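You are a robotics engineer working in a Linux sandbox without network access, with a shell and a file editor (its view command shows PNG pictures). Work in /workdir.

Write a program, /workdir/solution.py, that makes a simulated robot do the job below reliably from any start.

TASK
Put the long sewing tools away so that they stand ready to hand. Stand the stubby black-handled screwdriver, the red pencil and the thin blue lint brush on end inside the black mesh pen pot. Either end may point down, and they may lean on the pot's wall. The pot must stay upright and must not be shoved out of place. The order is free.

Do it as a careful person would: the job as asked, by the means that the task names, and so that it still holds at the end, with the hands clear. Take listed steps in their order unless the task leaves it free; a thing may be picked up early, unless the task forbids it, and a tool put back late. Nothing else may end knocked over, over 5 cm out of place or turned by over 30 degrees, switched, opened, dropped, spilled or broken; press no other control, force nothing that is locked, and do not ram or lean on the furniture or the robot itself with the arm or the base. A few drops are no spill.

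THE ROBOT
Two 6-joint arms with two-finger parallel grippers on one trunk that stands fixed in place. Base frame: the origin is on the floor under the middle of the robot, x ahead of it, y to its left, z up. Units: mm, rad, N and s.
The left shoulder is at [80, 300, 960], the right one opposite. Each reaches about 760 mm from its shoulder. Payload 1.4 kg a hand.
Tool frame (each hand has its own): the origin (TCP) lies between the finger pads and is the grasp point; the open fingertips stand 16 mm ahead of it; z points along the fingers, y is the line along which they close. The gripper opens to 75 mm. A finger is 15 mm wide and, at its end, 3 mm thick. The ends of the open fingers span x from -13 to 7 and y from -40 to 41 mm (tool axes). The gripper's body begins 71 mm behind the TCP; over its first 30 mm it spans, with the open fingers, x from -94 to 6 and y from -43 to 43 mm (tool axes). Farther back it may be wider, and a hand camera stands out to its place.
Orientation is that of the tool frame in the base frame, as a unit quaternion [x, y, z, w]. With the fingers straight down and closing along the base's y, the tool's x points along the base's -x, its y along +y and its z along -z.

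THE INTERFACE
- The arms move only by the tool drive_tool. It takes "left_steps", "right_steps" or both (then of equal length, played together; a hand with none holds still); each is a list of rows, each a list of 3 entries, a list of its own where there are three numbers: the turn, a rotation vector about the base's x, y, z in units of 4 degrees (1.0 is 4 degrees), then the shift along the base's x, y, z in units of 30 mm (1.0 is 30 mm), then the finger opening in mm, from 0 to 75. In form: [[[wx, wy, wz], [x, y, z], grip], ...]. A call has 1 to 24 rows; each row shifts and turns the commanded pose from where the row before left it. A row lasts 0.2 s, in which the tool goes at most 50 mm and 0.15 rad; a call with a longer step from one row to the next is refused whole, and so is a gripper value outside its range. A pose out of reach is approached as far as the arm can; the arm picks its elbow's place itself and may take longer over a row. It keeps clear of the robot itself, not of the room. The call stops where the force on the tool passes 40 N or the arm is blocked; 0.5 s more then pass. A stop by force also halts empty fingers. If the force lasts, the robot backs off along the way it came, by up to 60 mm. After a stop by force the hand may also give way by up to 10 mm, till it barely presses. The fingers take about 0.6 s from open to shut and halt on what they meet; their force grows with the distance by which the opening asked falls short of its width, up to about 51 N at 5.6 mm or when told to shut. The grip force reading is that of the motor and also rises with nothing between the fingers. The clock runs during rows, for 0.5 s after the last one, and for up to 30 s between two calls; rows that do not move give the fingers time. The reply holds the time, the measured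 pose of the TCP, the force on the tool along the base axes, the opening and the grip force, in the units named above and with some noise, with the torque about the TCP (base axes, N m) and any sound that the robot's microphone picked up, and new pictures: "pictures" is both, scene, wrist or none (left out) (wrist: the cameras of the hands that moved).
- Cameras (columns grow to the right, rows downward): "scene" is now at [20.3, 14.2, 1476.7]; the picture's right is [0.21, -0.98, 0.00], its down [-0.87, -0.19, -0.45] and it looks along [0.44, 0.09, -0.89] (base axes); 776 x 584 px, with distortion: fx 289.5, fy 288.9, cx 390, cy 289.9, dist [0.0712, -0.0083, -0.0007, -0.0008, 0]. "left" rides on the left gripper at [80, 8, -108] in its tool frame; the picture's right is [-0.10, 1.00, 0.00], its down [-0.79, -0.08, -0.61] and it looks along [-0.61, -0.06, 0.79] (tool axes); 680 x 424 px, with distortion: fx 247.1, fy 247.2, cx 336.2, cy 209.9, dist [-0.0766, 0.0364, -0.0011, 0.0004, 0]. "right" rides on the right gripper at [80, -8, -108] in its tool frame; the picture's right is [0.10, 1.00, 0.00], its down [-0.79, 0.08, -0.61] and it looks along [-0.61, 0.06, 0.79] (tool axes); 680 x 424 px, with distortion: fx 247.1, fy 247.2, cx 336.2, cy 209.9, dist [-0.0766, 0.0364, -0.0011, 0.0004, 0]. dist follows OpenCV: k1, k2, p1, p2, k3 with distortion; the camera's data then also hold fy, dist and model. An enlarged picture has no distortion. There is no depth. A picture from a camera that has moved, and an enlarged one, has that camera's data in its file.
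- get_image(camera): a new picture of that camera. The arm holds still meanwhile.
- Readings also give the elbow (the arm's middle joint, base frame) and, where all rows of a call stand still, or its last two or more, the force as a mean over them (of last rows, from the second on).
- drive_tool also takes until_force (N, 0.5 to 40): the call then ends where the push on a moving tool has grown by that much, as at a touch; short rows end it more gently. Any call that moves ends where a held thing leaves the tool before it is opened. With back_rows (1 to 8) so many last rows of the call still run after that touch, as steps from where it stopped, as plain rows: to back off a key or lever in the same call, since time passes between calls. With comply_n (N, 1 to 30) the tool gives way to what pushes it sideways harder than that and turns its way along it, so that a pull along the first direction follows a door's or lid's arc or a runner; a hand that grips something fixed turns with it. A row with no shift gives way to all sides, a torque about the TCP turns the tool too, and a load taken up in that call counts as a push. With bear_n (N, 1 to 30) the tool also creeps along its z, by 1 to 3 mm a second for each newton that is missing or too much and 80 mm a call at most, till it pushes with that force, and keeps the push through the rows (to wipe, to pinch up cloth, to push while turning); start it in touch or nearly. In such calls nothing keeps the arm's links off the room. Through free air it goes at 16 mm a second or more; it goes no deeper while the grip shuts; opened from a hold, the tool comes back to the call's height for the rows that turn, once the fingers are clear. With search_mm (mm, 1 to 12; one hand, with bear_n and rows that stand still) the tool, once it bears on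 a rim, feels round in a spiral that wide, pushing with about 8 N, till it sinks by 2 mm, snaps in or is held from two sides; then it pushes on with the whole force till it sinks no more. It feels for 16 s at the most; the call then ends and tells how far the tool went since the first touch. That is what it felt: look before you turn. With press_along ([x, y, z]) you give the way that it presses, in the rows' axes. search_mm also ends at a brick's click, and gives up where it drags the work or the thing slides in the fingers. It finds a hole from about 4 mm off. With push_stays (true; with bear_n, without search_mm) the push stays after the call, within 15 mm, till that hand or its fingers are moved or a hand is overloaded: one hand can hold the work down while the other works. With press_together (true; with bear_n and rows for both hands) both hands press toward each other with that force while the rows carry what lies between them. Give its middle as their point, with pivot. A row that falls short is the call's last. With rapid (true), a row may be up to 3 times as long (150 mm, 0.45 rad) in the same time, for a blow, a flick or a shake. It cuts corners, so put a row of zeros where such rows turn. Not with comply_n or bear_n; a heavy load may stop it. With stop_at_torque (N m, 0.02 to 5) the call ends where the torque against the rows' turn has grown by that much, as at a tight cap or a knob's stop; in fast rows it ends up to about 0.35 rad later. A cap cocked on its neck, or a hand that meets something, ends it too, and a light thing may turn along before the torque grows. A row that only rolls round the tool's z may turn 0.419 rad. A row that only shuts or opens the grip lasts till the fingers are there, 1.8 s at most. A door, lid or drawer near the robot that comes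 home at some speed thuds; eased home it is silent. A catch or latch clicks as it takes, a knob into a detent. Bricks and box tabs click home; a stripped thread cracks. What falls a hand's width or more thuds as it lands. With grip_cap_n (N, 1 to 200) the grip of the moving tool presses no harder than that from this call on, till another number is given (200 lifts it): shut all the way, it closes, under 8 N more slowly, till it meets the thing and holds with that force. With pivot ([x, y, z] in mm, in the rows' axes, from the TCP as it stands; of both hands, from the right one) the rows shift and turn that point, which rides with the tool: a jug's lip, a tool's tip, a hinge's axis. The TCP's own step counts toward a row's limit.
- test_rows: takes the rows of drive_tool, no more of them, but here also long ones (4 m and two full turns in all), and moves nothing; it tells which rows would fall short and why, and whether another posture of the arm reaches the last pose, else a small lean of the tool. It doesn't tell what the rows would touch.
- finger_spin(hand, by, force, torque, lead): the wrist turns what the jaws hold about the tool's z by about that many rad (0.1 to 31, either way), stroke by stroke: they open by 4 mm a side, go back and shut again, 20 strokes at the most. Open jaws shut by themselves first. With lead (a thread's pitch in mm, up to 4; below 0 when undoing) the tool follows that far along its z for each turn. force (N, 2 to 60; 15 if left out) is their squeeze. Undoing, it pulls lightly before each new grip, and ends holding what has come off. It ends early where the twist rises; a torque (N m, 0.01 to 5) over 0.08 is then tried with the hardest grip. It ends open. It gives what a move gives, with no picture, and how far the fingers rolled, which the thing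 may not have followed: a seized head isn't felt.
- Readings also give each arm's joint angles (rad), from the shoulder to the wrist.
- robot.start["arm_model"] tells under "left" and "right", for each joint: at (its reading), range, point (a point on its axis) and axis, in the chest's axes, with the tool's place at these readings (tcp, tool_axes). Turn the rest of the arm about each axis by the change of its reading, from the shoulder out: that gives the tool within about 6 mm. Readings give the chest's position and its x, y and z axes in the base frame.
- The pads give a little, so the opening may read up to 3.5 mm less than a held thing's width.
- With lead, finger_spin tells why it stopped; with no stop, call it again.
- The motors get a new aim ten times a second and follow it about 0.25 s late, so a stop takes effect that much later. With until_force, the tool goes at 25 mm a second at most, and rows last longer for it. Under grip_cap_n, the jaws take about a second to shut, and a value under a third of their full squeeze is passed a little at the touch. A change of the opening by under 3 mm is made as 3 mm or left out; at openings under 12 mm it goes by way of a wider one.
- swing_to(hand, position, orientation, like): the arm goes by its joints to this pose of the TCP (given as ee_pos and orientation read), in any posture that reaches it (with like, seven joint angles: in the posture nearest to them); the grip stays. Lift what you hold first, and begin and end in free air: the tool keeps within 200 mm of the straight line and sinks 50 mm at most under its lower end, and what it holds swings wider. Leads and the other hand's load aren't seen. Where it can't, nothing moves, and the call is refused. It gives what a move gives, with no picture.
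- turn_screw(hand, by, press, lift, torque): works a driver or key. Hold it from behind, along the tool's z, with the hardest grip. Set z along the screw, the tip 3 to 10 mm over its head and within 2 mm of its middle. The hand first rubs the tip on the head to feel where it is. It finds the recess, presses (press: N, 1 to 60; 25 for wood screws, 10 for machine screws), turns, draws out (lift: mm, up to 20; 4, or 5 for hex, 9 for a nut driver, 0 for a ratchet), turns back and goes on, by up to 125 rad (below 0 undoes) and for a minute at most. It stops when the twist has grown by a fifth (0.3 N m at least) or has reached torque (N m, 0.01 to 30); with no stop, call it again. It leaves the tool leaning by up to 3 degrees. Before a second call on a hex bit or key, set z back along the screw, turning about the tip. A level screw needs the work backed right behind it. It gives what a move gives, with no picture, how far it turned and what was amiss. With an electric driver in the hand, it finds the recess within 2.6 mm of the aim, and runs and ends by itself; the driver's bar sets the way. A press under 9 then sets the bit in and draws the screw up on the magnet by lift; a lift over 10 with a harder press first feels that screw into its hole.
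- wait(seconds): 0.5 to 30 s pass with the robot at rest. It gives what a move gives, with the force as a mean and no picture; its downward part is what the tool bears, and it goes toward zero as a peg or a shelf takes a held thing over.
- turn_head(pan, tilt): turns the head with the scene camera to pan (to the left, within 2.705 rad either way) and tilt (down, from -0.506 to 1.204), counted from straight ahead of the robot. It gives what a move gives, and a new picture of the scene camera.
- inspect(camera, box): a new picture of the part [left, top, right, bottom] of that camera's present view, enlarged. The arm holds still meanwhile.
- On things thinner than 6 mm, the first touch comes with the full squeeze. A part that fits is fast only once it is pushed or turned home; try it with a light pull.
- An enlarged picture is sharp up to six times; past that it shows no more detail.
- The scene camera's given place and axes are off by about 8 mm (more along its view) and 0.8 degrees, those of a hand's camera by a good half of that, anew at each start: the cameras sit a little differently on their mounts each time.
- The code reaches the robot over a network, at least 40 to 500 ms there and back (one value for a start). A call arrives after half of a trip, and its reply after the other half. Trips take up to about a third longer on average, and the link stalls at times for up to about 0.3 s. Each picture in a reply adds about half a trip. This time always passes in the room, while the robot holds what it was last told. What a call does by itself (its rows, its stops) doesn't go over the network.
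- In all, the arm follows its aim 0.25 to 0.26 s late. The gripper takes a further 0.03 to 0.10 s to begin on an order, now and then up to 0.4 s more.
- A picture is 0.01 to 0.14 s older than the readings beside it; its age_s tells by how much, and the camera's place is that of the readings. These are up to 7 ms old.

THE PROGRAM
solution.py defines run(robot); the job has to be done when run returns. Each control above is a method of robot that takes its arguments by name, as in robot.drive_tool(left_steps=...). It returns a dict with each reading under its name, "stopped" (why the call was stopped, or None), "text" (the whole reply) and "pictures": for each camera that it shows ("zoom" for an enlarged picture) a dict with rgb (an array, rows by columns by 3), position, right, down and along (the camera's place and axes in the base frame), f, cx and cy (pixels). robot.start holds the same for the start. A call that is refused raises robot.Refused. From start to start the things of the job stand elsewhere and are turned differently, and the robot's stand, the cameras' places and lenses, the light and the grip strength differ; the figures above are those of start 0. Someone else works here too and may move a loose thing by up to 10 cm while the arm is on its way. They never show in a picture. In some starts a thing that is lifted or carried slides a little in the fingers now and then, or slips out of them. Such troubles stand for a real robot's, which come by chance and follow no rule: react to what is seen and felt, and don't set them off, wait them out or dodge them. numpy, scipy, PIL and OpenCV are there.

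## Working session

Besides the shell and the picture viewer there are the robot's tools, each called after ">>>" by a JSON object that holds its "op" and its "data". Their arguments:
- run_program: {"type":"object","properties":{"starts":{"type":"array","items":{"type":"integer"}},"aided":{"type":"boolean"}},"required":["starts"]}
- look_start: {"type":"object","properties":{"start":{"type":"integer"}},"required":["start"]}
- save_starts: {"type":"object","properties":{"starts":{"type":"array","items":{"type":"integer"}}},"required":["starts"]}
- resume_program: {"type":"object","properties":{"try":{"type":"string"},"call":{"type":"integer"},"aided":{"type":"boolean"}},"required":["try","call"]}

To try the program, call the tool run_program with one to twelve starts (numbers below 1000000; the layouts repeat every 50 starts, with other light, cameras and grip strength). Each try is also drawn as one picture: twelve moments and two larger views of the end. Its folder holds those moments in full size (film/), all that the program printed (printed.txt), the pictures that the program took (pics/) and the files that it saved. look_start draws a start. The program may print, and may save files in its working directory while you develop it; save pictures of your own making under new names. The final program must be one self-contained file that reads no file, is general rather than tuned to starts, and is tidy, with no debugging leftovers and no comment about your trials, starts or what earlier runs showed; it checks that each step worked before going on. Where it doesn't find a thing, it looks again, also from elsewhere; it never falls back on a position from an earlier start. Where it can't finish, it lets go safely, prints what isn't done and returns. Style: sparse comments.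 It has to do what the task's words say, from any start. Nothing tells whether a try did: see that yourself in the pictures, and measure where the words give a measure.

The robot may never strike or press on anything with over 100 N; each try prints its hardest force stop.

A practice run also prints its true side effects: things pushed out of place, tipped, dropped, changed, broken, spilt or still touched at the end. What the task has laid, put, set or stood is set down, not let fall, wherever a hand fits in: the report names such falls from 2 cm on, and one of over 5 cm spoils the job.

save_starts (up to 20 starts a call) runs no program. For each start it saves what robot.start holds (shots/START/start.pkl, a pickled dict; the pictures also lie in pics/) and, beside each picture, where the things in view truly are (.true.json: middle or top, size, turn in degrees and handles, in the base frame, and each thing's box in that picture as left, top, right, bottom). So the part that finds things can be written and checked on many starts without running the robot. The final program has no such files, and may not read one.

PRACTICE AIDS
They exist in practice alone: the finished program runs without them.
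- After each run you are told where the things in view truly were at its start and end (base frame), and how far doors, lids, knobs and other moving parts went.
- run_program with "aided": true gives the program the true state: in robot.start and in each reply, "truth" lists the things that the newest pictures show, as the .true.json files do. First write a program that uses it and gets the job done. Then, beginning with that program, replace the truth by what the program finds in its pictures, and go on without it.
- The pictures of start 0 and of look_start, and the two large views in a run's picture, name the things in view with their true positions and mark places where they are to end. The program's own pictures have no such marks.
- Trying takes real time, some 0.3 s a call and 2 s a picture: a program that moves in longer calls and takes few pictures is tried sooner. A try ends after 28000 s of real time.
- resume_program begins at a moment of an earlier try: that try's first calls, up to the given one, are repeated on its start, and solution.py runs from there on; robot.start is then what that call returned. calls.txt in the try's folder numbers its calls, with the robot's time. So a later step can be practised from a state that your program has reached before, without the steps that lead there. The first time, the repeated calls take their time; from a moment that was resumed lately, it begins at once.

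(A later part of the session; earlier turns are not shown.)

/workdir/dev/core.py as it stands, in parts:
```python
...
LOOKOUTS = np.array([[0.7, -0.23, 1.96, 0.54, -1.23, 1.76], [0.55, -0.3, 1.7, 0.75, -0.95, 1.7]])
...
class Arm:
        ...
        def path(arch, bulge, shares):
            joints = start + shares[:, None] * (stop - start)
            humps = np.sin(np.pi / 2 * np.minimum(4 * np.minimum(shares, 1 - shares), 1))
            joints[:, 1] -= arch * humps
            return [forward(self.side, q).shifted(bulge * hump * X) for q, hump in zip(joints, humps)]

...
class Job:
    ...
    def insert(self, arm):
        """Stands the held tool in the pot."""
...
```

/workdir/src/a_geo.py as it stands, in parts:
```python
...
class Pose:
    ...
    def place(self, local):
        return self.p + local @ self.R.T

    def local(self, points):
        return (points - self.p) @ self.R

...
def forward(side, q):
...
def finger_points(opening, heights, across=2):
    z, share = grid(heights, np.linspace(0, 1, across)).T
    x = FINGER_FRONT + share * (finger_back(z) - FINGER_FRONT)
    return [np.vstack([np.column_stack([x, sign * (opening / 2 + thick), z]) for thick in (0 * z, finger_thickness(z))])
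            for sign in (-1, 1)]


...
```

```bash
cd /workdir && cat dev/hook.py; ls runs/022_start28 | head -30; cat dev/tile.py dev/rv.py dev/bench.py
```

```text
import pickle as _pk, traceback as _tb
np.set_printoptions(precision=1, suppress=True)
_T, _V, _L, _S = [], [], [], {'n': 0, 'depth': 0, 'truth': {}, 't': 0}
_NAME = {'screwdriver': 'stubby screwdriver', 'lint brush': 'lint brush', 'pencil': 'pencil'}
def _say(*a):
    _T.append(f"[{_S['n']}] " + ' '.join(f'{x:.2f}' if isinstance(x, float) else str(x) for x in a))
    if _S.get('live'): open('trace.txt', 'a').write(_T[-1] + '\n')
_D = []
def _flush(keep):
    while len(_V) > keep:
        v = _V.pop(0)
        e = cv2.Canny((v.maps[..., 3] * 255).astype(np.uint8), 50, 100); im = v.im.copy(); im[e > 0] = (255, 200, 0)
        cv2.imwrite(f'v{v.id:02d}.jpg', im, [cv2.IMWRITE_JPEG_QUALITY, 88])
        _D.append(dict(n=v.n, args=getattr(v, 'args', None), distance=v.distance, camera=(v.camera.p, v.camera.R), truth=v.truth, pic={**v.pic, 'rgb': cv2.imencode('.png', v.pic['rgb'])[1]}))
class _Robot:
    def __init__(s, r): s._r = r; s.Refused = r.Refused; s.start = r.start; s._note('start', {}, r.start)
    def _note(s, n, k, r):
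        for t in r.get('truth') or []: _S['truth'][t['name']] = t
        _L.append((_S['n'], n, k, {a: b for a, b in r.items() if a not in ('pictures',)}))
        if r.get('stopped'): _say('STOPPED', r['stopped'][:150])
        for line in r.get('text', '').split('\n'):
            if 'sound' in line or 'thud' in line or 'heard' in line: _say('SOUND', line)
    def __getattr__(s, n):
        def f(**k):
            _S['n'] += 1; r = getattr(s._r, n)(**k); s._note(n, k, r); return r
        return f
_vi = View.__init__
def _vinit(s, picture, distance):
    if _S.get('live'): _flush(7)
    _vi(s, picture, distance); s.id = len(_V) + len(_D); s.pic = picture; s.distance = distance; s.im = picture['rgb'][..., ::-1].copy(); s.n = _S['n']; s.truth = dict(_S['truth']); _V.append(s)
View.__init__ = _vinit
def _poly(v, pts, col): cv2.polylines(v.im, [np.round(np.clip(v.project(pts), -3000, 3000) * 8).astype(np.int32)], False, col, 1, cv2.LINE_AA, 3)
def _rod(v, tool, rod, col=(0, 255, 0)):
    s, r = np.array(tool.profile).T; a = unit(np.cross(rod.d, rod.c - v.camera.p))
    _poly(v, np.vstack([rod.at(s) + r[:, None] * a, (rod.at(s) - r[:, None] * a)[::-1], rod.at(s[:1]) + r[0] * a]), col)
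def _pot(v, f):
    for h, r in ((98, 40.5), (0, 40.5)): _poly(v, f + h * Z + r * heading(np.arange(41) * 9 * DEG), (0, 255, 255))
def _tr(name):
    t = _S['truth'].get(name); return f"true {t['centre']} yaw {t['yaw']} tilt {t['tilt']}" if t else ''
def _wrap(name, after):
    f = globals()[name]
    def g(*a, **k):
        _S['depth'] += 1
        try: r = f(*a, **k)
        finally: _S['depth'] -= 1
        if _S['depth'] == 0: after(r, *a)
        return r
    globals()[name] = g
def _rodfit(name):
    def after(r, v, tool, *a):
        if name == 'find_lying' and r[0] is not None and v.pic.get('dist') is None and not is_plain(v, tool, r[0], 0.29, 0.5): return
        if r[0] is None:
            if v.pic.get('dist') is not None or name == 'find_standing': _say(name, f'v{v.id}', tool.name, None, float(r[1]))
            return
        extra = ''
        if name in ('fit_slide', 'fit_hanging', 'fit_lying'):
            _rod(v, tool, a[0], (255, 0, 255)); extra = f'moved {r[0].c - a[0].c} {rotvec(Rotation.align_vectors(r[0].d[None], a[0].d[None])[0].as_matrix()) / DEG}'
        _rod(v, tool, r[0]); _say(name, f'v{v.id}', tool.name, r[0].c, f'yaw {bearing(r[0].d) / DEG:.0f} tilt {np.arccos(abs(r[0].d[2])) / DEG:.0f} score {r[1]:.1f} q', *map(float, tool_quality(v, tool, r[0])), extra, _tr(_NAME[tool.name]) if name in ('find_standing', 'find_lying') else '')
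    return after
for _n in ('find_lying', 'fit_lying'): _wrap(_n, _rodfit(_n))
def _carried(r, views, tool, held, hand):
    a, b = held.carried(hand), r[0]; e = lower_end(tool, held)[0] * tool.half
    for v in views:
        v.im[..., 2] = np.maximum(v.im[..., 2], (v.maps[..., 0] + .5) * 160); _rod(v, tool, a, (255, 0, 255)); _rod(v, tool, b); v.args = (tool.name, held.c, held.d, hand.p, hand.R)
    t = _S['truth']; err = b.c - _S['job'].scene.foot - (np.array(t[_NAME[tool.name]]['centre']) - np.array(t['pen pot']['centre'][:2] + [780])) if t else ''
    _say('carried', f'v{views[0].id}', 'score', float(r[1]), 'turn', (np.cross(a.d, b.d) @ hand.R) / DEG, 'tip moved', b.at(e) - a.at(e), 'ERR', err)
def _standing(r, views, tool, way, foot):
    if r[0]:
        for v in views: _rod(v, tool, r[0])
    t = _S['truth']; err = r[0].c - foot - (np.array(t[_NAME[tool.name]]['centre']) - np.array(t['pen pot']['centre'][:2] + [780])) if t and r[0] else ''
    _say('standing', [v.id for v in views], tool.name, 'score', float(r[1]), *((r[0].c - foot, 'lean', round(np.arccos(abs(r[0].d[2])) / DEG), [round(float(tool_score(v, tool, r[0].c[None], r[0].d[None])[0])) for v in views]) if r[0] else ()), 'ERR', err)
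    for v in views: _S.setdefault('feet', {})[v.id] = foot
_wrap('find_standing', _standing)
def _tilted(r, v, foot, reach):
    for h in (98, 0): _poly(v, r[0] + POT_TOP + ((h - 98) * Z + 40.5 * heading(np.arange(41) * 9 * DEG)) @ turn(r[1]).T, (0, 255, 255))
    _say('side', f'v{v.id}', r[0] - foot, r[1][:2] / DEG, float(r[2]))
_wrap('find_tilted_pot', _tilted)
_ji = Job.__init__
Job.__init__ = lambda s, r: (_S.update(job=s), _ji(s, r))[1]
_wrap('fit_carried', _carried)
View.__deepcopy__ = lambda s, m: (lambda c: (c.__dict__.update(s.__dict__), setattr(c, 'maps', s.maps.copy()), c)[-1])(object.__new__(View))
_wrap('find_pot', lambda r, v, *a: (_pot(v, r[0]), r[1] > .36 and len(a[0]) > 9000 and v.pic.get('dist') is None or _say('find_pot', f'v{v.id}', r[0], float(r[1]))))
_wrap('fit_mount', lambda r, v, *a: _say('mount', f'v{v.id}', r[0], float(r[1])))
def _g(g): return g and f'{type(g).__name__} {g.side} s{g.station} w{g.way} p{g.pitch / DEG:.0f} l{g.lean / DEG:.0f}'
_wrap('plan_pot_grasp', lambda r, *a: r and _say('POT GRASP', a[0].name, _g(r), 'room', float(r.room(a[1].lying[a[0]])), 'gap', float(r.gap(a[1].lying[a[0]], a[1]))))
_wrap('plan_shift', lambda r, *a: _say('SHIFT', a[0].name, _g(r[0]), r[1] and (r[1].c[:2].tolist(), round(bearing(r[1].d) / DEG), round(r[0].room(a[1].lying[a[0]]), 2), round(r[0].gap(a[1].lying[a[0]], a[1])))))
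_wrap('plan_entry', lambda r, *a: _say('entry yaw', round(a[3] / DEG), 'slant', round(r.slant / DEG), '+', round(r.swing / DEG), 'lean', round((np.arccos(lower_end(a[1], a[2])[0] * a[2].d[2]) - r.slant) / DEG), 'spot', r.spot, 'end', r.end, 'room', float(r.room(a[0], a[5]))))
def _meth(cls, name, after):
    f = getattr(cls, name)
    def g(s, *a, **k):
        r = f(s, *a, **k); after(r, s, *a); return r
    setattr(cls, name, g)
_meth(Arm, 'lower', lambda r, s, p, aim, h, *a: _say('lower', r, 'at', s.pose.place(p), 'off', (s.pose.place(p) - aim(s.pose.place(p)[2]).place(p))[:2], 'to', float(h), 'tips', float(s.fingertip_level()), 'F', s.borne))
_meth(Arm, 'reach', lambda r, s, g, p, *a: norm(g.place(p) - s.pose.place(p)) > 2.5 and _say('reach err', s.pose.place(p) - g.place(p)))
_meth(Arm, 'set_grip', lambda r, s, o: _say('grip', float(o), '->', s.opening))
_meth(Job, 'line_up', lambda r, s, arm, *a: r[0] and _say('line_up bias', r[1] - s.scene.foot, 'w', arm.opening))
_meth(Job, 'pick', lambda r, s, arm, g, *a: _say('picked', arm.held.c, round(np.arctan2(arm.held.d[2], arm.held.d[0]) / DEG), 'plan', g.held().c, 'offset', s.offset[:2], 'w', arm.opening))
_si = Setback.__init__
Setback.__init__ = lambda s, m: (_si(s, m), _say('SETBACK', m))[0]
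_run = run
def run(robot):
    _S['live'] = True
    try: _run(_Robot(robot))
    except Exception: _say(_tb.format_exc()); print(_tb.format_exc()[-400:])
    finally:
        _flush(0)
        _pk.dump({'calls': _L, 'views': _D}, open('log.pkl', 'wb'))
calls.txt
film
film.png
log.pkl
pics
printed.txt
solution.py
trace.txt
v00.jpg
v01.jpg
v02.jpg
v03.jpg
v04.jpg
v05.jpg
v06.jpg
v07.jpg
v08.jpg
v09.jpg
v10.jpg
v100.jpg
v101.jpg
v102.jpg
v103.jpg
v104.jpg
v105.jpg
v106.jpg
v107.jpg
v108.jpg
v109.jpg
v11.jpg
import sys,cv2,numpy as np,os
def tile(files,cols,w,out='dev/t.png',labels=None):
    ims=[]
    for i,f in enumerate(files):
        im=cv2.imread(f) if isinstance(f,str) else f
        s=w/im.shape[1];im=cv2.resize(im,None,fx=s,fy=s,interpolation=cv2.INTER_AREA if s<1 else cv2.INTER_CUBIC)
        lab=labels[i] if labels else (os.path.basename(f)[:-4] if isinstance(f,str) else str(i))
        cv2.putText(im,lab,(4,16),0,0.5,(0,0,255),1,cv2.LINE_AA);ims.append(im)
    rows=[]
    for r in range(0,len(ims),cols):
        g=ims[r:r+cols];h=max(i.shape[0] for i in g)
        row=np.zeros((h,w*cols,3),np.uint8)
        for k,i in enumerate(g): row[:i.shape[0],k*w:k*w+i.shape[1]]=i[:,:w]
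        rows.append(row)
    cv2.imwrite(out,np.vstack(rows))
if __name__=='__main__':
    tile(sys.argv[3:],int(sys.argv[1]),int(sys.argv[2]))
import pickle,sys,os
src=open('/workdir/dev/core.py').read()+'\n'+open('/workdir/dev/hook.py').read()
exec(src)
from tile import tile
_C={}
def load(run,i):
    if run not in _C: _C[run]=pickle.load(open(f'/workdir/runs/{run}/log.pkl','rb'))
    L=_C[run];d=L['views'][i];pic={**d['pic'],'rgb':cv2.imdecode(d['pic']['rgb'],1)}
    _S['truth']=d['truth'];v=View(pic,d['distance']);v.camera=Pose(*d['camera']);v.id=i
    name,k=[(c[1],c[2]) for c in L['calls'] if c[0]==d['n']][0]
    if name=='get_image':
        s=k['camera'];r=[c[3] for c in L['calls'] if c[0]<=d['n'] and s+'_ee_pos' in c[3]][-1]
        v.hand=Pose(np.array(r[s+'_ee_pos']),Rotation.from_quat(r[s+'_orientation']).as_matrix());v.opening=r[s+'_width'];v.hide_hand(v.hand,v.opening)
    return v
def show(cols,w,crop=None):
    print('\n'.join(t[:200] for t in _T));tile([v.im for v in _V if not getattr(v,'skip',0)],cols,w,labels=[str(v.id) for v in _V if not getattr(v,'skip',0)])
import sys,re;sys.path.insert(0,'dev')
from rv import *
import rv
np.set_printoptions(precision=0,suppress=True)
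E={}
for run in sys.argv[2:]:
    L=pickle.load(open(f'runs/{run}/log.pkl','rb'));K={c[0]:c[2] for c in L['calls']};V=L['views'];o=[]
    for line in open(f'runs/{run}/trace.txt'):
        m=re.match(r'\[\d+\] carried v(\d+)',line)
        if not m: continue
        i=int(m[1]);name,hc,hd,p,R=V[i]['args'];tool=[t for t in TOOLS if t.name==name][0]
        if name[0] not in sys.argv[1]: continue
        before=[max(j for j in range(k) if V[j].get('args') is None and K[V[j]['n']]==K[V[k]['n']]) for k in (i,i+1)]
        bs=[load(run,j) for j in before];vs=[load(run,k) for k in (i,i+1)];T=V[i]['truth']
        off=np.array(T['pen pot']['centre'][:2]+[780]);foot,_=find_pot(vs[0],table_spots(off,40,40,4,TABLE))
        for v,b in zip(vs,bs): v.show_change(b)
        n=len(rv._T);rv._S['depth']=1;rod,s=fit_carried(vs,tool,Rod(hc,hd),Pose(p,R));rv._S['depth']=0
        e=rod.c-foot-(np.array(T[rv._NAME[name]]['centre'])-off);old=np.array(line.split('ERR')[1].strip(' []\n').split(),float)
        o.append(f"{name[0]} z{old[2]:.0f}>{e[2]:.0f} xy{norm(old[:2]):.0f}>{norm(e[:2]):.0f} s{s:.0f}");E.setdefault(name,[]).append((*old,*e));rv._V.clear()
    print(run[4:],' | '.join(o),flush=True)
for k,v in E.items(): print(k,len(v),'mean',np.mean(v,0).round(1).tolist(),'sd',np.std(v,0).round(1).tolist())
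```

```bash
cd /workdir && python3 dev/tile.py 2 776 runs/022_start28/v52.jpg runs/022_start28/v53.jpg runs/022_start28/v54.jpg runs/022_start28/v55.jpg; sed -n 1,400p runs/022_start28/trace.txt | grep -E "SHIFT|POT GRASP|picked|standing|grip" | head -40 | cut -c1-200
```

```text
[7] SHIFT screwdriver Grasp right s-27 w1 p6 l0 ([418.0, -260.0], -120, np.float64(0.39), 87)
[12] SHIFT screwdriver Grasp right s-27 w1 p-6 l0 ([457.0, -300.0], -105, np.float64(0.48), 89)
[27] grip 0.00 -> 35.80
[28] picked [31.1  0.   2.8] 7 plan [28.7  0.  -3.2] offset [29.5 -7.8] w 35.80
[41] grip 54.46 -> 54.50
[47] SHIFT screwdriver Grasp right s-27 w1 p6 l0 ([446.0, -280.0], -120, np.float64(0.21), 83)
[62] grip 0.00 -> 35.50
[63] picked [26.1  0.   8.1] 17 plan [27.   0.   2.4] offset [30.3 -8.1] w 35.50
[76] grip 54.46 -> 54.20
[82] SHIFT screwdriver Grasp right s-27 w1 p6 l0 ([446.0, -280.0], -120, np.float64(0.2), 83)
[97] grip 0.00 -> 35.80
[98] picked [26.5  0.   8.4] 17 plan [27.   0.   2.4] offset [30.4 -8.4] w 35.80
[110] grip 54.46 -> 54.70
[116] SHIFT screwdriver Grasp right s-27 w1 p0 l0 ([461.0, -280.0], -90, np.float64(0.2), 85)
[131] grip 0.00 -> 36.00
[132] picked [28.7  0.   5.5] 13 plan [28.   0.  -0.5] offset [32.2 -7.8] w 36.00
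[144] grip 54.46 -> 54.70
[150] POT GRASP screwdriver Grasp right s31 w-1 p28 l0 room 0.61 gap 82.16
[166] grip 0.00 -> 5.50
[167] picked [27.5 -0.  22.1] -165 plan [31.1  0.  16. ] offset [21.8 -7.3] w 5.50
[200] grip 14.50 -> 14.40
[211] standing [35, 37, 39] screwdriver score 19.36 [ 5.2 22.  45.8] lean 27 [0, -2, 21] ERR [ 2.2  8.  -5.2]
[211] SHIFT lint brush Grasp right s5 w-1 p6 l0 ([506.0, -360.0], -90, np.float64(0.07), 241)
[227] grip 0.00 -> 6.50
[228] picked [ 3.1 -0.  12.9] -174 plan [ 3.7  0.  12.9] offset [27.9 -8.9] w 6.50
[240] grip 32.00 -> 32.20
[252] standing [44, 46, 48] screwdriver score 19.37 [ 5.3 22.6 45.8] lean 27 [0, -2, 21] ERR [ 2.3  8.6 -5.2]
[252] POT GRASP lint brush Grasp right s-45 w1 p25 l0 room 0.22 gap 69.70
[266] grip 0.00 -> 6.70
[267] picked [34.4 -0.  30.8] 29 plan [38.3  0.  31.8] offset [32.5 -7.3] w 6.70
[323] grip 32.00 -> 31.90
[334] standing [78, 80, 82] screwdriver score 19.11 [ 5.5 22.7 45.8] lean 27 [0, -2, 21] ERR [ 2.5  8.7 -5.2]
[334] POT GRASP lint brush Grasp right s-45 w1 p25 l0 room 0.26 gap 66.56
[348] grip 0.00 -> 6.20
[349] picked [34.6 -0.  31.8] 26 plan [38.3  0.  31.8] offset [32.3 -6.1] w 6.20
[405] grip 32.00 -> 31.90
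[416] standing [112, 114, 116] screwdriver score 18.91 [ 5.3 22.4 45.7] lean 27 [0, -2, 21] ERR [ 2.3  8.4 -5.3]
[416] POT GRASP lint brush Grasp right s-45 w1 p10 l0 room 0.29 gap 109.71
[431] grip 0.00 -> 6.00
[432] picked [40.2  0.  20.9] 6 plan [41.6  0.  20.3] offset [33.2 -6.2] w 6.00
```

View /workdir/dev/t.png

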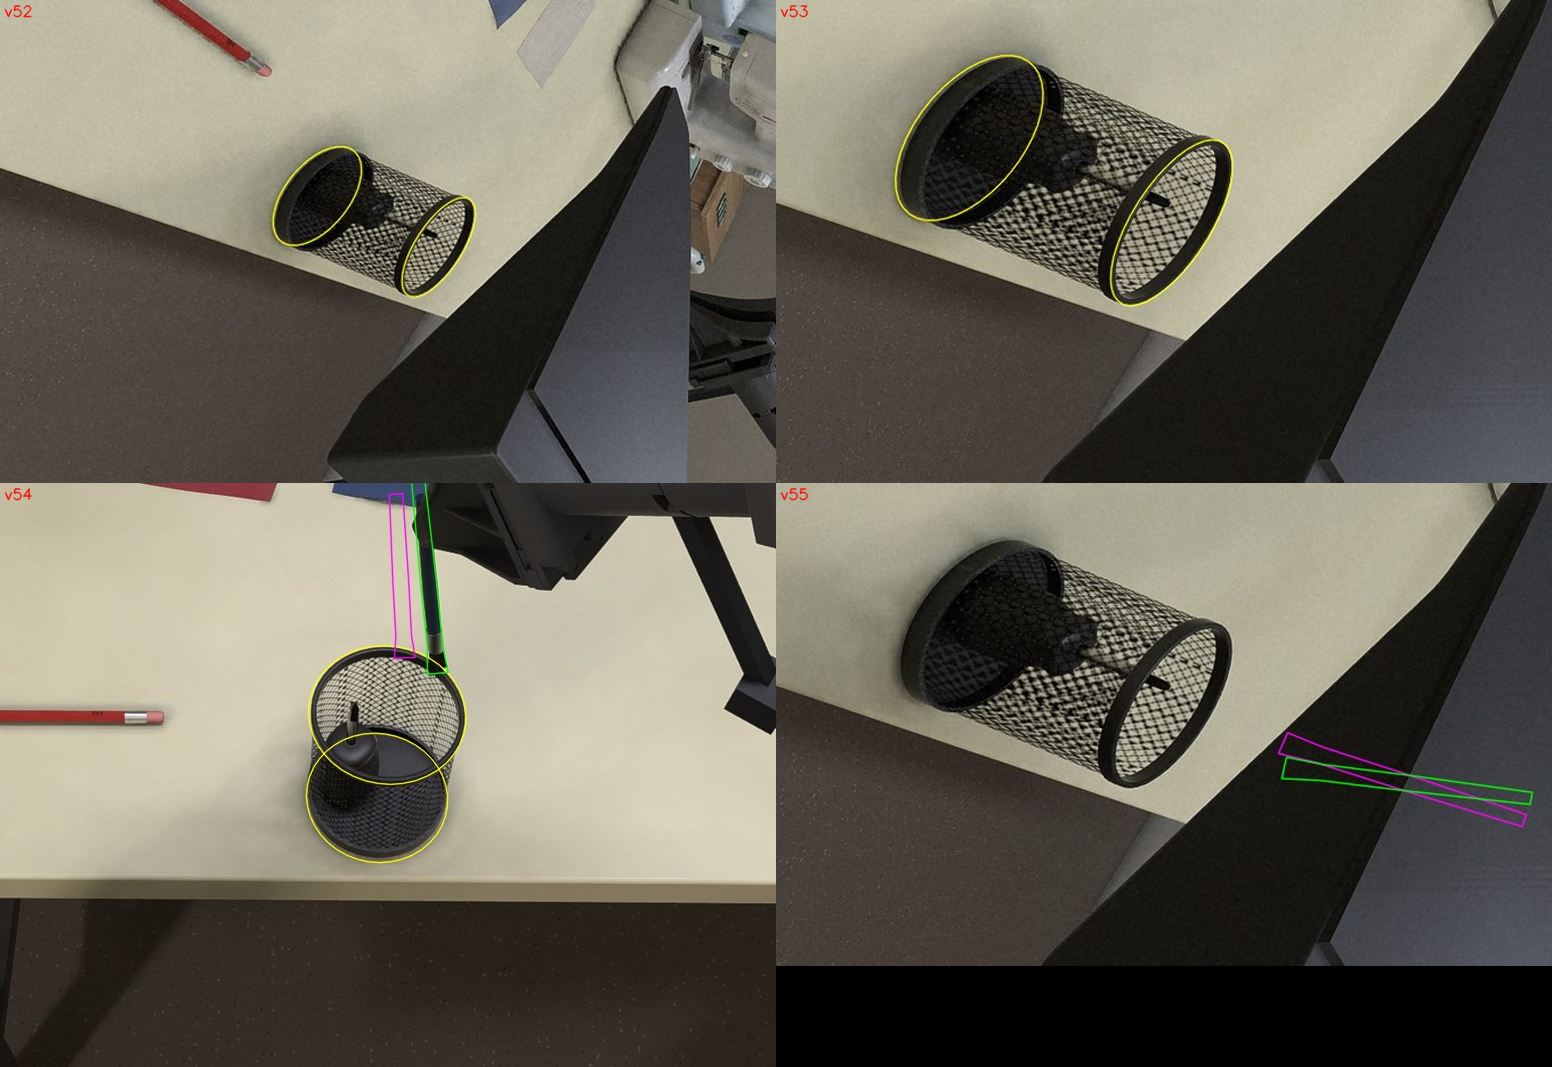

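```bash
cd /workdir && cat > dev/t25.py <<'E'
import sys;sys.path.insert(0,'dev')
from rv import *
np.set_printoptions(precision=2,suppress=True)
lens=Pose(np.array([80,8,-108.]),np.column_stack([[-0.10,1,0],[-.79,-.08,-.61],[-.61,-.06,.79]]))
f=np.vstack(finger_points(75,[16,0,-14,-32,-48]));q=lens.local(f);print('fingers',(q[:,:2]/q[:,2:])[::3].round(2).tolist())
for k,q0 in enumerate(LOOKOUTS):
    P=forward('left',q0);C=Pose(P.place(lens.p),P.R@lens.R);print(k,'tcp',P.p,'cam',C.p,'along',C.R[:,2],'down',C.R[:,1])
    for x in (380,440,520,650):
        o=[]
        for y in (-160,-50,50,160):
            pts=np.array([[x,y,780],[x,y,880],[x,y,980]]);q=C.local(pts);o.append(str((q[:,:2]/q[:,2:]).round(2).tolist()))
        print(x,' '.join(o))
E
python3 dev/t25.py; grep -E "SETB|SHIFT|POT GRASP|picked|grip|lower|fit_lying|find_lying|reach" runs/022_start14/trace.txt | cut -c1-200 | head -110
```

```text
fingers [[-0.26, -0.09], [-0.24, 0.11], [-0.35, 0.15], [-0.18, 0.67], [-0.32, -0.03], [-0.27, 0.25], [-0.59, 0.28], [0.26, -0.08], [0.31, -0.01], [0.31, 0.4], [0.28, -0.14], [0.3, 0.07], [0.48, 0.09], [0.43, 0.65]]
0 tcp [ 416.99  414.65 1134.17] cam [ 367.49  539.72 1128.18] along [ 0.35 -0.93  0.05] down [-0.86 -0.3   0.42]
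380 [[-0.7, 0.09], [-0.55, 0.15], [-0.41, 0.21]] [[-0.79, 0.04], [-0.62, 0.12], [-0.45, 0.19]] [[-0.92, -0.02], [-0.7, 0.08], [-0.5, 0.17]] [[-1.13, -0.12], [-0.85, 0.0], [-0.58, 0.12]]
440 [[-0.64, 0.01], [-0.5, 0.07], [-0.36, 0.13]] [[-0.72, -0.05], [-0.55, 0.02], [-0.39, 0.1]] [[-0.83, -0.13], [-0.62, -0.04], [-0.43, 0.05]] [[-1.0, -0.26], [-0.74, -0.14], [-0.49, -0.02]]
520 [[-0.57, -0.09], [-0.44, -0.03], [-0.3, 0.03]] [[-0.64, -0.17], [-0.48, -0.09], [-0.32, -0.02]] [[-0.72, -0.26], [-0.53, -0.17], [-0.34, -0.09]] [[-0.85, -0.41], [-0.61, -0.3], [-0.38, -0.19]]
650 [[-0.47, -0.24], [-0.34, -0.18], [-0.22, -0.12]] [[-0.51, -0.33], [-0.37, -0.26], [-0.22, -0.2]] [[-0.57, -0.45], [-0.39, -0.36], [-0.22, -0.28]] [[-0.65, -0.63], [-0.44, -0.52], [-0.23, -0.42]]
1 tcp [ 414.9   388.69 1204.84] cam [ 354.3   508.01 1219.63] along [ 0.43 -0.89 -0.1 ] down [-0.81 -0.44  0.39]
380 [[-0.69, 0.16], [-0.56, 0.22], [-0.42, 0.29]] [[-0.8, 0.1], [-0.64, 0.17], [-0.48, 0.25]] [[-0.93, 0.03], [-0.75, 0.11], [-0.56, 0.2]] [[-1.16, -0.1], [-0.93, 0.0], [-0.69, 0.12]]
440 [[-0.63, 0.08], [-0.5, 0.14], [-0.37, 0.2]] [[-0.72, 0.01], [-0.57, 0.08], [-0.42, 0.15]] [[-0.83, -0.08], [-0.66, 0.0], [-0.48, 0.09]] [[-1.02, -0.22], [-0.81, -0.12], [-0.58, -0.02]]
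520 [[-0.56, -0.01], [-0.43, 0.04], [-0.31, 0.1]] [[-0.63, -0.09], [-0.49, -0.03], [-0.34, 0.03]] [[-0.72, -0.19], [-0.56, -0.12], [-0.38, -0.05]] [[-0.86, -0.35], [-0.66, -0.27], [-0.45, -0.18]]
650 [[-0.45, -0.15], [-0.33, -0.1], [-0.22, -0.05]] [[-0.5, -0.24], [-0.37, -0.19], [-0.23, -0.13]] [[-0.56, -0.36], [-0.41, -0.29], [-0.26, -0.23]] [[-0.66, -0.53], [-0.48, -0.46], [-0.29, -0.38]]
[6] find_lying v3 pencil [535.9 191.7 783.6] yaw 28 tilt 90 score 87.8 q 0.94 1.00  true [543.0, 178.0, 784.0] yaw 28.0 tilt 0
[6] find_lying v4 lint brush [ 598.3 -193.6  783.6] yaw -29 tilt 88 score 58.7 q 0.95 1.00  true [603.0, -207.0, 784.0] yaw -30.0 tilt 0
[6] find_lying v4 screwdriver [ 480.4 -294.9  794. ] yaw 153 tilt 85 score 36.7 q 0.82 1.00  true [488.0, -309.0, 796.0] yaw 153.0 tilt 0
[6] SHIFT screwdriver Grasp right s-27 w1 p-6 l0 ([522.0, -300.0], -105, np.float64(0.21), 120)
[9] find_lying v5 screwdriver [ 492.1 -308.2  797.8] yaw 151 tilt 85 score 25.9 q 0.57 1.00  true [488.0, -309.0, 796.0] yaw 153.0 tilt 0
[10] reach err [-1.8  1.8 -1.2]
[20] lower True at [ 517.3 -321.4  780. ] off [ 1.7 -0.3] to 755.00 tips 779.68 F 7.30
[21] fit_lying v6 screwdriver [ 492.2 -309.   790.1] yaw 148 tilt 78 score 20.0 q 0.51 1.00 moved [ 0.1 -0.8 -3.3] [-2.8 -5.8 -3.2] 
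[22] grip 0.00 -> 35.80
[23] picked [29.6  0.   2.3] 5 plan [28.7  0.  -3.2] offset [ 11.3 -13.9] w 35.80
[24] SETBACK the screwdriver is not in the fingers
[28] find_lying v7 pencil [546.3 177.3 783.6] yaw 29 tilt 89 score 87.8 q 0.94 1.00  true [543.0, 178.0, 784.0] yaw 28.0 tilt 0
[28] find_lying v8 lint brush [ 609.2 -207.4  783.6] yaw -29 tilt 88 score 58.2 q 0.94 1.00  true [603.0, -207.0, 784.0] yaw -30.0 tilt 0
[28] find_lying v8 screwdriver [ 482.9 -318.2  793.5] yaw 157 tilt 84 score 35.9 q 0.80 1.00  true [478.0, -318.0, 796.0] yaw 157.0 tilt 0
[28] SHIFT screwdriver Grasp right s-27 w1 p-18 l0 ([534.0, -320.0], -120, np.float64(0.42), 130)
[31] find_lying v9 screwdriver [ 485.  -319.4  796.6] yaw 152 tilt 87 score 23.0 q 0.55 0.94  true [478.0, -318.0, 796.0] yaw 157.0 tilt 0
[42] lower True at [ 508.6 -332.   781.3] off [-0.1  0.2] to 755.00 tips 781.31 F 6.00
[43] fit_lying v10 screwdriver [ 481.8 -317.8  794.9] yaw 152 tilt 84 score 15.0 q 0.44 1.00 moved [-3.1  1.7 -1.2] [-1.1 -2.  -0.1] 
[44] grip 0.00 -> 35.20
[45] SETBACK the screwdriver is not in the fingers
[49] find_lying v11 pencil [546.9 175.6 783.6] yaw 29 tilt 89 score 87.9 q 0.94 1.00  true [543.0, 178.0, 784.0] yaw 28.0 tilt 0
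[49] find_lying v12 lint brush [ 609.2 -209.   783.6] yaw -29 tilt 88 score 58.8 q 0.95 1.00  true [603.0, -207.0, 784.0] yaw -30.0 tilt 0
[49] find_lying v12 screwdriver [ 479.2 -325.7  792.8] yaw 157 tilt 83 score 34.6 q 0.78 1.00  true [471.0, -321.0, 796.0] yaw 156.0 tilt 0
[49] SHIFT screwdriver Grasp right s-27 w1 p0 l-12 ([519.0, -320.0], -105, np.float64(0.15), 135)
[52] find_lying v13 screwdriver [ 464.5 -322.4  799.6] yaw 150 tilt 87 score 22.3 q 0.52 0.89  true [471.0, -321.0, 796.0] yaw 156.0 tilt 0
[66] lower True at [ 487.6 -335.6  785.4] off [-0.3  0. ] to 760.66 tips 778.97 F 6.90
[67] fit_lying v14 screwdriver [ 463.3 -319.1  796.7] yaw 146 tilt 88 score 9.9 q 0.31 1.00 moved [-1.2  3.3 -0.3] [-0.4 -0.3 -4.4] 
[68] grip 0.00 -> 34.60
[69] picked [32.9  0.   1.6] -3 plan [28.   0.  -0.5] offset [ -4.3 -15.4] w 34.60
[70] SETBACK the screwdriver is not in the fingers
[73] find_lying v15 pencil [546.5 176.  783.6] yaw 29 tilt 89 score 87.5 q 0.94 1.00  true [543.0, 178.0, 784.0] yaw 28.0 tilt 0
[73] find_lying v16 lint brush [ 608.7 -208.6  783.6] yaw -29 tilt 88 score 58.9 q 0.95 1.00  true [603.0, -207.0, 784.0] yaw -30.0 tilt 0
[73] find_lying v16 screwdriver [ 552.7 -335.6  791.3] yaw 173 tilt 80 score 24.4 q 0.61 1.00  true [545.0, -329.0, 796.0] yaw 166.0 tilt 64
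[73] SHIFT screwdriver Grasp right s-27 w1 p-30 l0 ([549.0, -340.0], -120, np.float64(0.36), 103)
[75] find_lying v17 screwdriver [ 560.4 -334.3  800.1] yaw 176 tilt 84 score 16.2 q 0.45 1.00  true [545.0, -329.0, 796.0] yaw 166.0 tilt 64
[85] lower True at [ 587.7 -336.   784. ] off [0.5 0.2] to 755.00 tips 783.82 F 5.90
[86] fit_lying v18 screwdriver [ 548.3 -330.6  797.6] yaw 170 tilt 85 score 5.4 q 0.37 1.00 moved [-12.1   3.7  -6. ] [ -1.5 -11.4  -6.2] 
[89] reach err [1.6 0.6 2.3]
[101] lower True at [ 574.6 -335.7  784.2] off [ 0.1 -0.1] to 755.00 tips 784.05 F 6.10
[102] fit_lying v19 screwdriver [ 567.8 -335.3  801.9] yaw 173 tilt 87 score 13.4 q 0.50 1.00 moved [19.5 -4.7  4.1] [1.2 7.7 2.9] 
[114] lower True at [ 594.6 -338.8  784.2] off [0.1 0. ] to 755.00 tips 784.22 F 6.00
[115] fit_lying v20 screwdriver [ 544.2 -333.6  802.2] yaw 168 tilt 87 score 8.5 q 0.43 0.99 moved [-23.6   1.7   0.1] [-0.2  0.2 -4.6] 
[130] lower True at [ 571.  -339.5  784.1] off [ 0.5 -0.2] to 755.00 tips 783.90 F 7.30
[131] fit_lying v21 screwdriver [ 566.7 -334.6  803.1] yaw 168 tilt 85 score 10.4 q 0.52 1.00 moved [22.4 -1.   1.3] [0.5 2.4 0.4] 
[131] SETBACK the fingers do not get around the screwdriver
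[132] grip 53.20 -> 53.20
[138] find_lying v22 pencil [546.9 176.7 783.6] yaw 29 tilt 89 score 87.6 q 0.94 1.00  true [543.0, 178.0, 784.0] yaw 28.0 tilt 0
[138] find_lying v23 lint brush [ 608.9 -207.6  783.6] yaw -29 tilt 89 score 58.5 q 0.94 1.00  true [603.0, -207.0, 784.0] yaw -30.0 tilt 0
[138] find_lying v23 screwdriver [ 553.7 -335.1  790.7] yaw 174 tilt 79 score 23.7 q 0.61 1.00  true [545.0, -329.0, 796.0] yaw 166.0 tilt 64
[138] SHIFT screwdriver Grasp right s-27 w1 p-24 l12 ([549.0, -340.0], -120, np.float64(0.2), 94)
[140] find_lying v24 screwdriver [ 551.9 -321.3  799.4] yaw 158 tilt 88 score 8.1 q 0.32 0.80  true [545.0, -329.0, 796.0] yaw 166.0 tilt 64
[141] reach err [ 0.   1.6 -2.4]
[150] lower True at [ 577.3 -331.3  789. ] off [ 0.3 -0.1] to 760.66 tips 783.02 F 6.00
[151] fit_lying v25 screwdriver [ 556.2 -322.2  801.1] yaw 149 tilt 87 score 8.0 q 0.32 1.00 moved [ 4.3 -0.9  2.5] [ 2.   4.3 -9.3] 
[152] grip 0.00 -> 37.80
[153] picked [25.1 -0.  -7.5] -30 plan [ 24.    0.  -10.1] offset [ 8.6 -8.7] w 37.80
[154] SETBACK the screwdriver is not in the fingers
[157] find_lying v26 pencil [546.3 177.3 783.6] yaw 29 tilt 89 score 87.8 q 0.94 1.00  true [543.0, 178.0, 784.0] yaw 28.0 tilt 0
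[157] find_lying v27 lint brush [ 609.3 -207.4  783.6] yaw -29 tilt 88 score 58.2 q 0.94 1.00  true [603.0, -207.0, 784.0] yaw -30.0 tilt 0
[157] find_lying v27 screwdriver [ 458.7 -434.7  792.7] yaw 107 tilt 83 score 27.3 q 0.65 1.00  true [450.0, -433.0, 790.0] yaw 108.0 tilt 154
[157] POT GRASP screwdriver Grasp right s31 w-1 p28 l0 room 0.19 gap 139.98
[159] find_lying v28 screwdriver [ 450.7 -434.3  799. ] yaw 104 tilt 88 score 14.0 q 0.35 1.00  true [450.0, -433.0, 790.0] yaw 108.0 tilt 154
[168] lower True at [ 443.3 -404.9  788.2] off [ 0.2 -0.6] to 755.00 tips 788.11 F 7.10
[169] fit_lying v29 screwdriver [ 439.5 -434.2  807. ] yaw 122 tilt 85 score 14.2 q 0.44 0.72 moved [-11.3   0.1   3.3] [ 6.   2.1 17.6] 
[170] SETBACK the screwdriver is out of this hand's reach
[171] grip 32.20 -> 32.20
[177] find_lying v30 pencil [545.  177.3 783.6] yaw 29 tilt 89 score 87.7 q 0.94 1.00  true [543.0, 178.0, 784.0] yaw 28.0 tilt 0
[177] find_lying v31 lint brush [ 607.6 -207.3  783.6] yaw -29 tilt 88 score 58.2 q 0.94 1.00  true [603.0, -207.0, 784.0] yaw -30.0 tilt 0
[177] find_lying v31 screwdriver [ 457.4 -435.   793.1] yaw 107 tilt 84 score 33.3 q 0.65 1.00  true [450.0, -433.0, 790.0] yaw 108.0 tilt 154
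[177] POT GRASP screwdriver Grasp right s31 w-1 p28 l0 room 0.20 gap 139.24
[179] find_lying v32 screwdriver [ 436.  -441.1  805.1] yaw 136 tilt 84 score 13.5 q 0.43 0.72  true [450.0, -433.0, 790.0] yaw 108.0 tilt 154
[179] SHIFT screwdriver Grasp right s-27 w1 p6 l0 ([511.0, -380.0], 90, np.float64(0.09), 262)
[182] find_lying v33 screwdriver [ 450.6 -441.8  796.9] yaw 105 tilt 80 score 22.1 q 0.50 1.00  true [450.0, -433.0, 790.0] yaw 108.0 tilt 154
[197] lower True at [ 458.2 -467.7  777. ] off [ 0.6 -0.3] to 755.00 tips 776.12 F 4.00
[198] fit_lying v34 screwdriver [ 448.3 -439.2  792.2] yaw 115 tilt 89 score 3.9 q 0.23 1.00 moved [-2.3  2.7  4.9] [8.6 4.1 9.3] 
[199] grip 0.00 -> 36.20
[200] picked [28.9  0.   3.9] 7 plan [27.   0.   2.4] offset [  2.4 -20.7] w 35.60
[201] SETBACK the screwdriver is not in the fingers
[205] find_lying v35 pencil [540.6 177.3 783.6] yaw 29 tilt 89 score 87.8 q 0.94 1.00  true [543.0, 178.0, 784.0] yaw 28.0 tilt 0
[205] find_lying v36 lint brush [ 603.1 -207.2  783.6] yaw -29 tilt 89 score 58.6 q 0.94 1.00  true [603.0, -207.0, 784.0] yaw -30.0 tilt 0
[205] find_lying v36 screwdriver [ 456.3 -439.   792.6] yaw 103 tilt 83 score 29.5 q 0.60 1.00  true [454.0, -437.0, 790.0] yaw 105.0 tilt 154
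[205] POT GRASP screwdriver Grasp right s31 w-1 p28 l0 room 0.25 gap 137.53
[207] find_lying v37 screwdriver [ 448.6 -440.8  799.2] yaw 113 tilt 87 score 11.9 q 0.32 1.00  true [454.0, -437.0, 790.0] yaw 105.0 tilt 154
[208] reach err [ 0.4  0.  -2.7]
[216] lower True at [ 436.2 -413.1  788.4] off [-0.3 -0.8] to 755.00 tips 788.26 F 10.30
[217] fit_lying v38 screwdriver [ 438.9 -442.   808.3] yaw 125 tilt 83 score 14.3 q 0.46 0.72 moved [-9.8 -1.2  1.8] [ 3.5  0.8 11.4] 
[218] SETBACK the screwdriver is out of this hand's reach
[219] grip 31.80 -> 31.80
[225] find_lying v39 pencil [537.8 177.3 783.6] yaw 29 tilt 89 score 87.8 q 0.94 1.00  true [543.0, 178.0, 784.0] yaw 28.0 tilt 0
[225] find_lying v40 lint brush [ 600.  -207.2  783.6] yaw -29 tilt 89 score 58.8 q 0.94 1.00  true [603.0, -207.0, 784.0] yaw -30.0 tilt 0
[225] find_lying v40 screwdriver [ 451.7 -438.6  793. ] yaw 109 tilt 83 score 26.3 q 0.63 1.00  true [452.0, -438.0, 790.0] yaw 110.0 tilt 154
[225] SHIFT screwdriver Grasp right s-27 w1 p6 l0 ([511.0, -380.0], 90, np.float64(0.14), 264)
[228] find_lying v41 screwdriver [ 451.2 -450.   801.4] yaw 119 tilt 89 score 15.2 q 0.42 1.00  true [452.0, -438.0, 790.0] yaw 110.0 tilt 154
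[239] lower True at [ 464.3 -473.8  779.2] off [ 0.2 -0.1] to 755.00 tips 778.97 F 4.70
[240] fit_lying v42 screwdriver [ 455.4 -442.8  793.7] yaw 108 tilt 87 score 7.2 q 0.29 1.00 moved [ 4.2  7.2 -2. ] [ -3.5  -1.8 -10.4] 
[241] grip 0.00 -> 35.60
[242] picked [31.5  0.   4.1] 9 plan [27.   0.   2.4] offset [  6.9 -23.5] w 35.40
[254] lower True at [ 501.3 -406.9  777.9] off [1.3 0.1] to 755.00 tips 777.64 F 4.30
[255] grip 54.46 -> 54.20
[262] find_lying v43 pencil [539.9 177.1 783.6] yaw 29 tilt 89 score 87.9 q 0.94 1.00  true [543.0, 178.0, 784.0] yaw 28.0 tilt 0
[262] find_lying v44 lint brush [ 602.7 -207.7  783.6] yaw -29 tilt 88 score 59.4 q 0.95 1.00  true [603.0, -207.0, 784.0] yaw -30.0 tilt 0
[262] find_lying v44 screwdriver [ 502.4 -366.9  794.3] yaw 81 tilt 86 score 22.1 q 0.49 1.00  true [504.0, -368.0, 789.0] yaw 77.0 tilt 166
[262] POT GRASP screwdriver Grasp right s31 w-1 p28 l0 room 0.15 gap 46.78
[264] find_lying v45 screwdriver [ 503.2 -366.7  794.2] yaw 76 tilt 86 score 49.1 q 0.86 1.00  true [504.0, -368.0, 789.0] yaw 77.0 tilt 166
[274] lower True at [ 510.9 -336.8  785.5] off [ 0. -0.] to 755.00 tips 785.38 F 4.60
[275] fit_lying v46 screwdriver [ 502.5 -363.   802.7] yaw 74 tilt 88 score 37.6 q 0.69 1.00 moved [-0.7  3.7  2.9] [ 5.3 -1.5 -1.5] 
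[276] grip 0.00 -> 5.60
[277] picked [28.8  0.  13.9] -149 plan [31.1  0.  16. ] offset [  2.8 -13.5] w 5.60
[288] reach err [-1.9 -0.5 -4. ]
[306] lower False at [484.6 -32.4 808. ] off [0.4 0.3] to 810.30 tips 872.61 F 1.30
```

```bash
cd /workdir && R=runs/022_start14; python3 dev/tile.py 3 620 $R/v05.jpg $R/v06.jpg $R/v17.jpg $R/v18.jpg $R/v19.jpg $R/v28.jpg $R/v29.jpg $R/v32.jpg $R/v34.jpg; cat dev/calls.py; python3 dev/calls.py 022_start14 20 25 | cut -c1-250;  python3 dev/calls.py 022_start14 43 46 | cut -c1-250; python3 dev/calls.py 022_start14 68 71 | cut -c1-250;python3 dev/calls.py 022_start14 152 155 | cut -c1-250; python3 dev/calls.py 022_start14 199 202 | cut -c1-250
```

```text
import pickle,sys,numpy as np
np.set_printoptions(precision=2,suppress=True,linewidth=200)
L=pickle.load(open(f'/workdir/runs/{sys.argv[1]}/log.pkl','rb'))['calls'];a,b=int(sys.argv[2]),int(sys.argv[3])
for n,name,k,r in L:
    if a<=n<=b:
        s=[x for x in('left','right') if x+'_steps' in k]
        if not s: print(n,name,k);continue
        s=s[0];rows=k[s+'_steps']
        print(n,s[0],len(rows),'d',np.round(np.sum([x[1] for x in rows],0)*30,1),'r',np.round(np.sum([x[0] for x in rows],0)*4,1),'t',r['t'],'p',r[s+'_ee_pos'],'F',r[s+'_ft_force'],'w',r[s+'_width'],'q',r[s+'_joint angles'],'STOP' if r['stopped'] else '')
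20 r 1 d [ 0.  0. -4.] r [0. 0. 0.] t 46.7 p [518.9, -322.3, 796.3] F [6.4, 0.3, 7.3] w 56.0 q [-0.073, 0.941, 0.0, 1.173, 0.923, 1.616, 0.428] 
21 get_image {'camera': 'right'}
22 r 2 d [0. 0. 0.] r [0. 0. 0.] t 49.2 p [515.7, -326.7, 795.9] F [3.2, -0.5, 5.4] w 35.8 q [-0.073, 0.934, 0.0, 1.189, 0.918, 1.635, 0.421] 
23 r 7 d [ 0.  0. 60.] r [0. 0. 0.] t 51.2 p [509.9, -325.5, 829.0] F [-4.1, -0.6, -3.7] w 35.8 q [-0.075, 0.904, 0.0, 1.112, 1.059, 1.63, 0.421] 
24 r 19 d [20.1 47.3 12.5] r [-12.6  -0.1  87.9] t 54.5 p [522.4, -319.1, 897.5] F [-0.8, 0.1, -0.4] w 4.8 q [-0.052, 0.766, 0.0, 1.08, 1.089, 1.607, 0.251] STOP
25 r 24 d [-98.  -97.1 227.3] r [-19.8 -88.8  75.1] t 60.1 p [425.4, -416.7, 1123.2] F [1.7, -2.5, 2.7] w 0.0 q [-0.675, -0.182, 0.0, 1.918, 0.574, 0.387, -1.682] 
43 get_image {'camera': 'right'}
44 r 2 d [0. 0. 0.] r [0. 0. 0.] t 98.2 p [510.1, -333.9, 798.2] F [1.4, -0.2, 7.3] w 35.2 q [-0.061, 0.73, 0.0, 1.56, 0.557, 1.712, 0.414] 
45 r 7 d [ 0.  0. 60.] r [0. 0. 0.] t 100.8 p [503.5, -334.4, 833.6] F [-3.0, 0.5, -1.7] w 12.0 q [-0.065, 0.675, 0.0, 1.497, 0.705, 1.709, 0.415] STOP
46 r 24 d [-68.1 -84.2 264.4] r [-17.7 -75.1  83.5] t 106.4 p [436.7, -419.1, 1097.6] F [2.9, -2.9, 3.2] w 0.0 q [-0.63, -0.126, 0.0, 1.895, 0.574, 0.49, -1.532] 
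68 r 2 d [0. 0. 0.] r [0. 0. 0.] t 148.3 p [490.2, -338.1, 798.8] F [-1.3, -0.8, 4.6] w 34.6 q [-0.195, 0.834, 0.0, 1.388, 0.817, 1.379, 0.335] 
69 r 7 d [ 0.  0. 60.] r [0. 0. 0.] t 150.3 p [482.3, -336.2, 835.7] F [0.2, -0.3, -4.1] w 34.6 q [-0.194, 0.789, 0.0, 1.319, 0.972, 1.379, 0.333] 
70 r 23 d [39.6 43.5  7.1] r [-39.5  -2.   97.8] t 153.9 p [527.7, -333.5, 949.1] F [-0.1, -0.4, -0.9] w 0.0 q [-0.133, 0.672, 0.0, 1.051, 1.101, 1.415, 0.07] STOP
71 r 24 d [-110.7  -81.2  185.1] r [-32.2 -88.2  66.3] t 159.5 p [419.3, -415.2, 1133.3] F [3.2, -4.5, 3.5] w 0.0 q [-0.695, -0.222, 0.0, 1.953, 0.541, 0.347, -1.759] 
152 r 2 d [0. 0. 0.] r [0. 0. 0.] t 267.2 p [580.9, -330.2, 804.7] F [1.6, 0.4, 3.5] w 37.8 q [0.026, 0.969, 0.0, 1.119, 0.709, 1.915, 0.305] 
153 r 7 d [ 0.  0. 60.] r [0. 0. 0.] t 269.2 p [570.2, -330.4, 835.3] F [0.3, -0.2, -2.9] w 37.8 q [0.026, 0.951, 0.0, 1.023, 0.883, 1.915, 0.305] 
154 r 17 d [-12.   34.7   3.9] r [12.9  5.  81.7] t 273.1 p [571.2, -323.4, 889.3] F [3.3, 1.1, 2.0] w 0.0 q [0.007, 0.827, 0.0, 1.026, 0.92, 1.71, -0.084] STOP
155 r 22 d [-154.2  -91.3  244.9] r [-10.5 -73.4  67.3] t 278.4 p [418.5, -416.3, 1132.1] F [1.9, -2.6, 1.8] w 0.0 q [-0.7, -0.22, 0.0, 1.955, 0.543, 0.346, -1.758] 
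199 r 2 d [0. 0. 0.] r [0. 0. 0.] t 361.2 p [455.0, -467.6, 792.9] F [-0.7, -1.5, 4.7] w 36.2 q [-0.511, 0.944, 0.0, 1.22, 1.031, 1.475, 0.792] 
200 r 7 d [ 0.  0. 60.] r [0. 0. 0.] t 363.2 p [451.9, -465.8, 827.3] F [2.4, -2.4, -3.3] w 35.6 q [-0.506, 0.909, 0.0, 1.147, 1.168, 1.487, 0.794] 
201 r 15 d [41.3 59.7 16.4] r [  3.4  -0.9 -14.2] t 365.5 p [452.7, -466.2, 832.5] F [0.0, 0.0, 0.7] w 0.4 q [-0.508, 0.897, 0.0, 1.147, 1.173, 1.487, 0.803] STOP
202 r 24 d [-12.9  14.8 206.3] r [-28.3 -85.3  90.2] t 371.1 p [440.8, -450.6, 1035.7] F [4.6, -4.8, 2.8] w 0.4 q [-0.639, 0.094, 0.0, 1.73, 0.717, 0.674, -1.03] 
```

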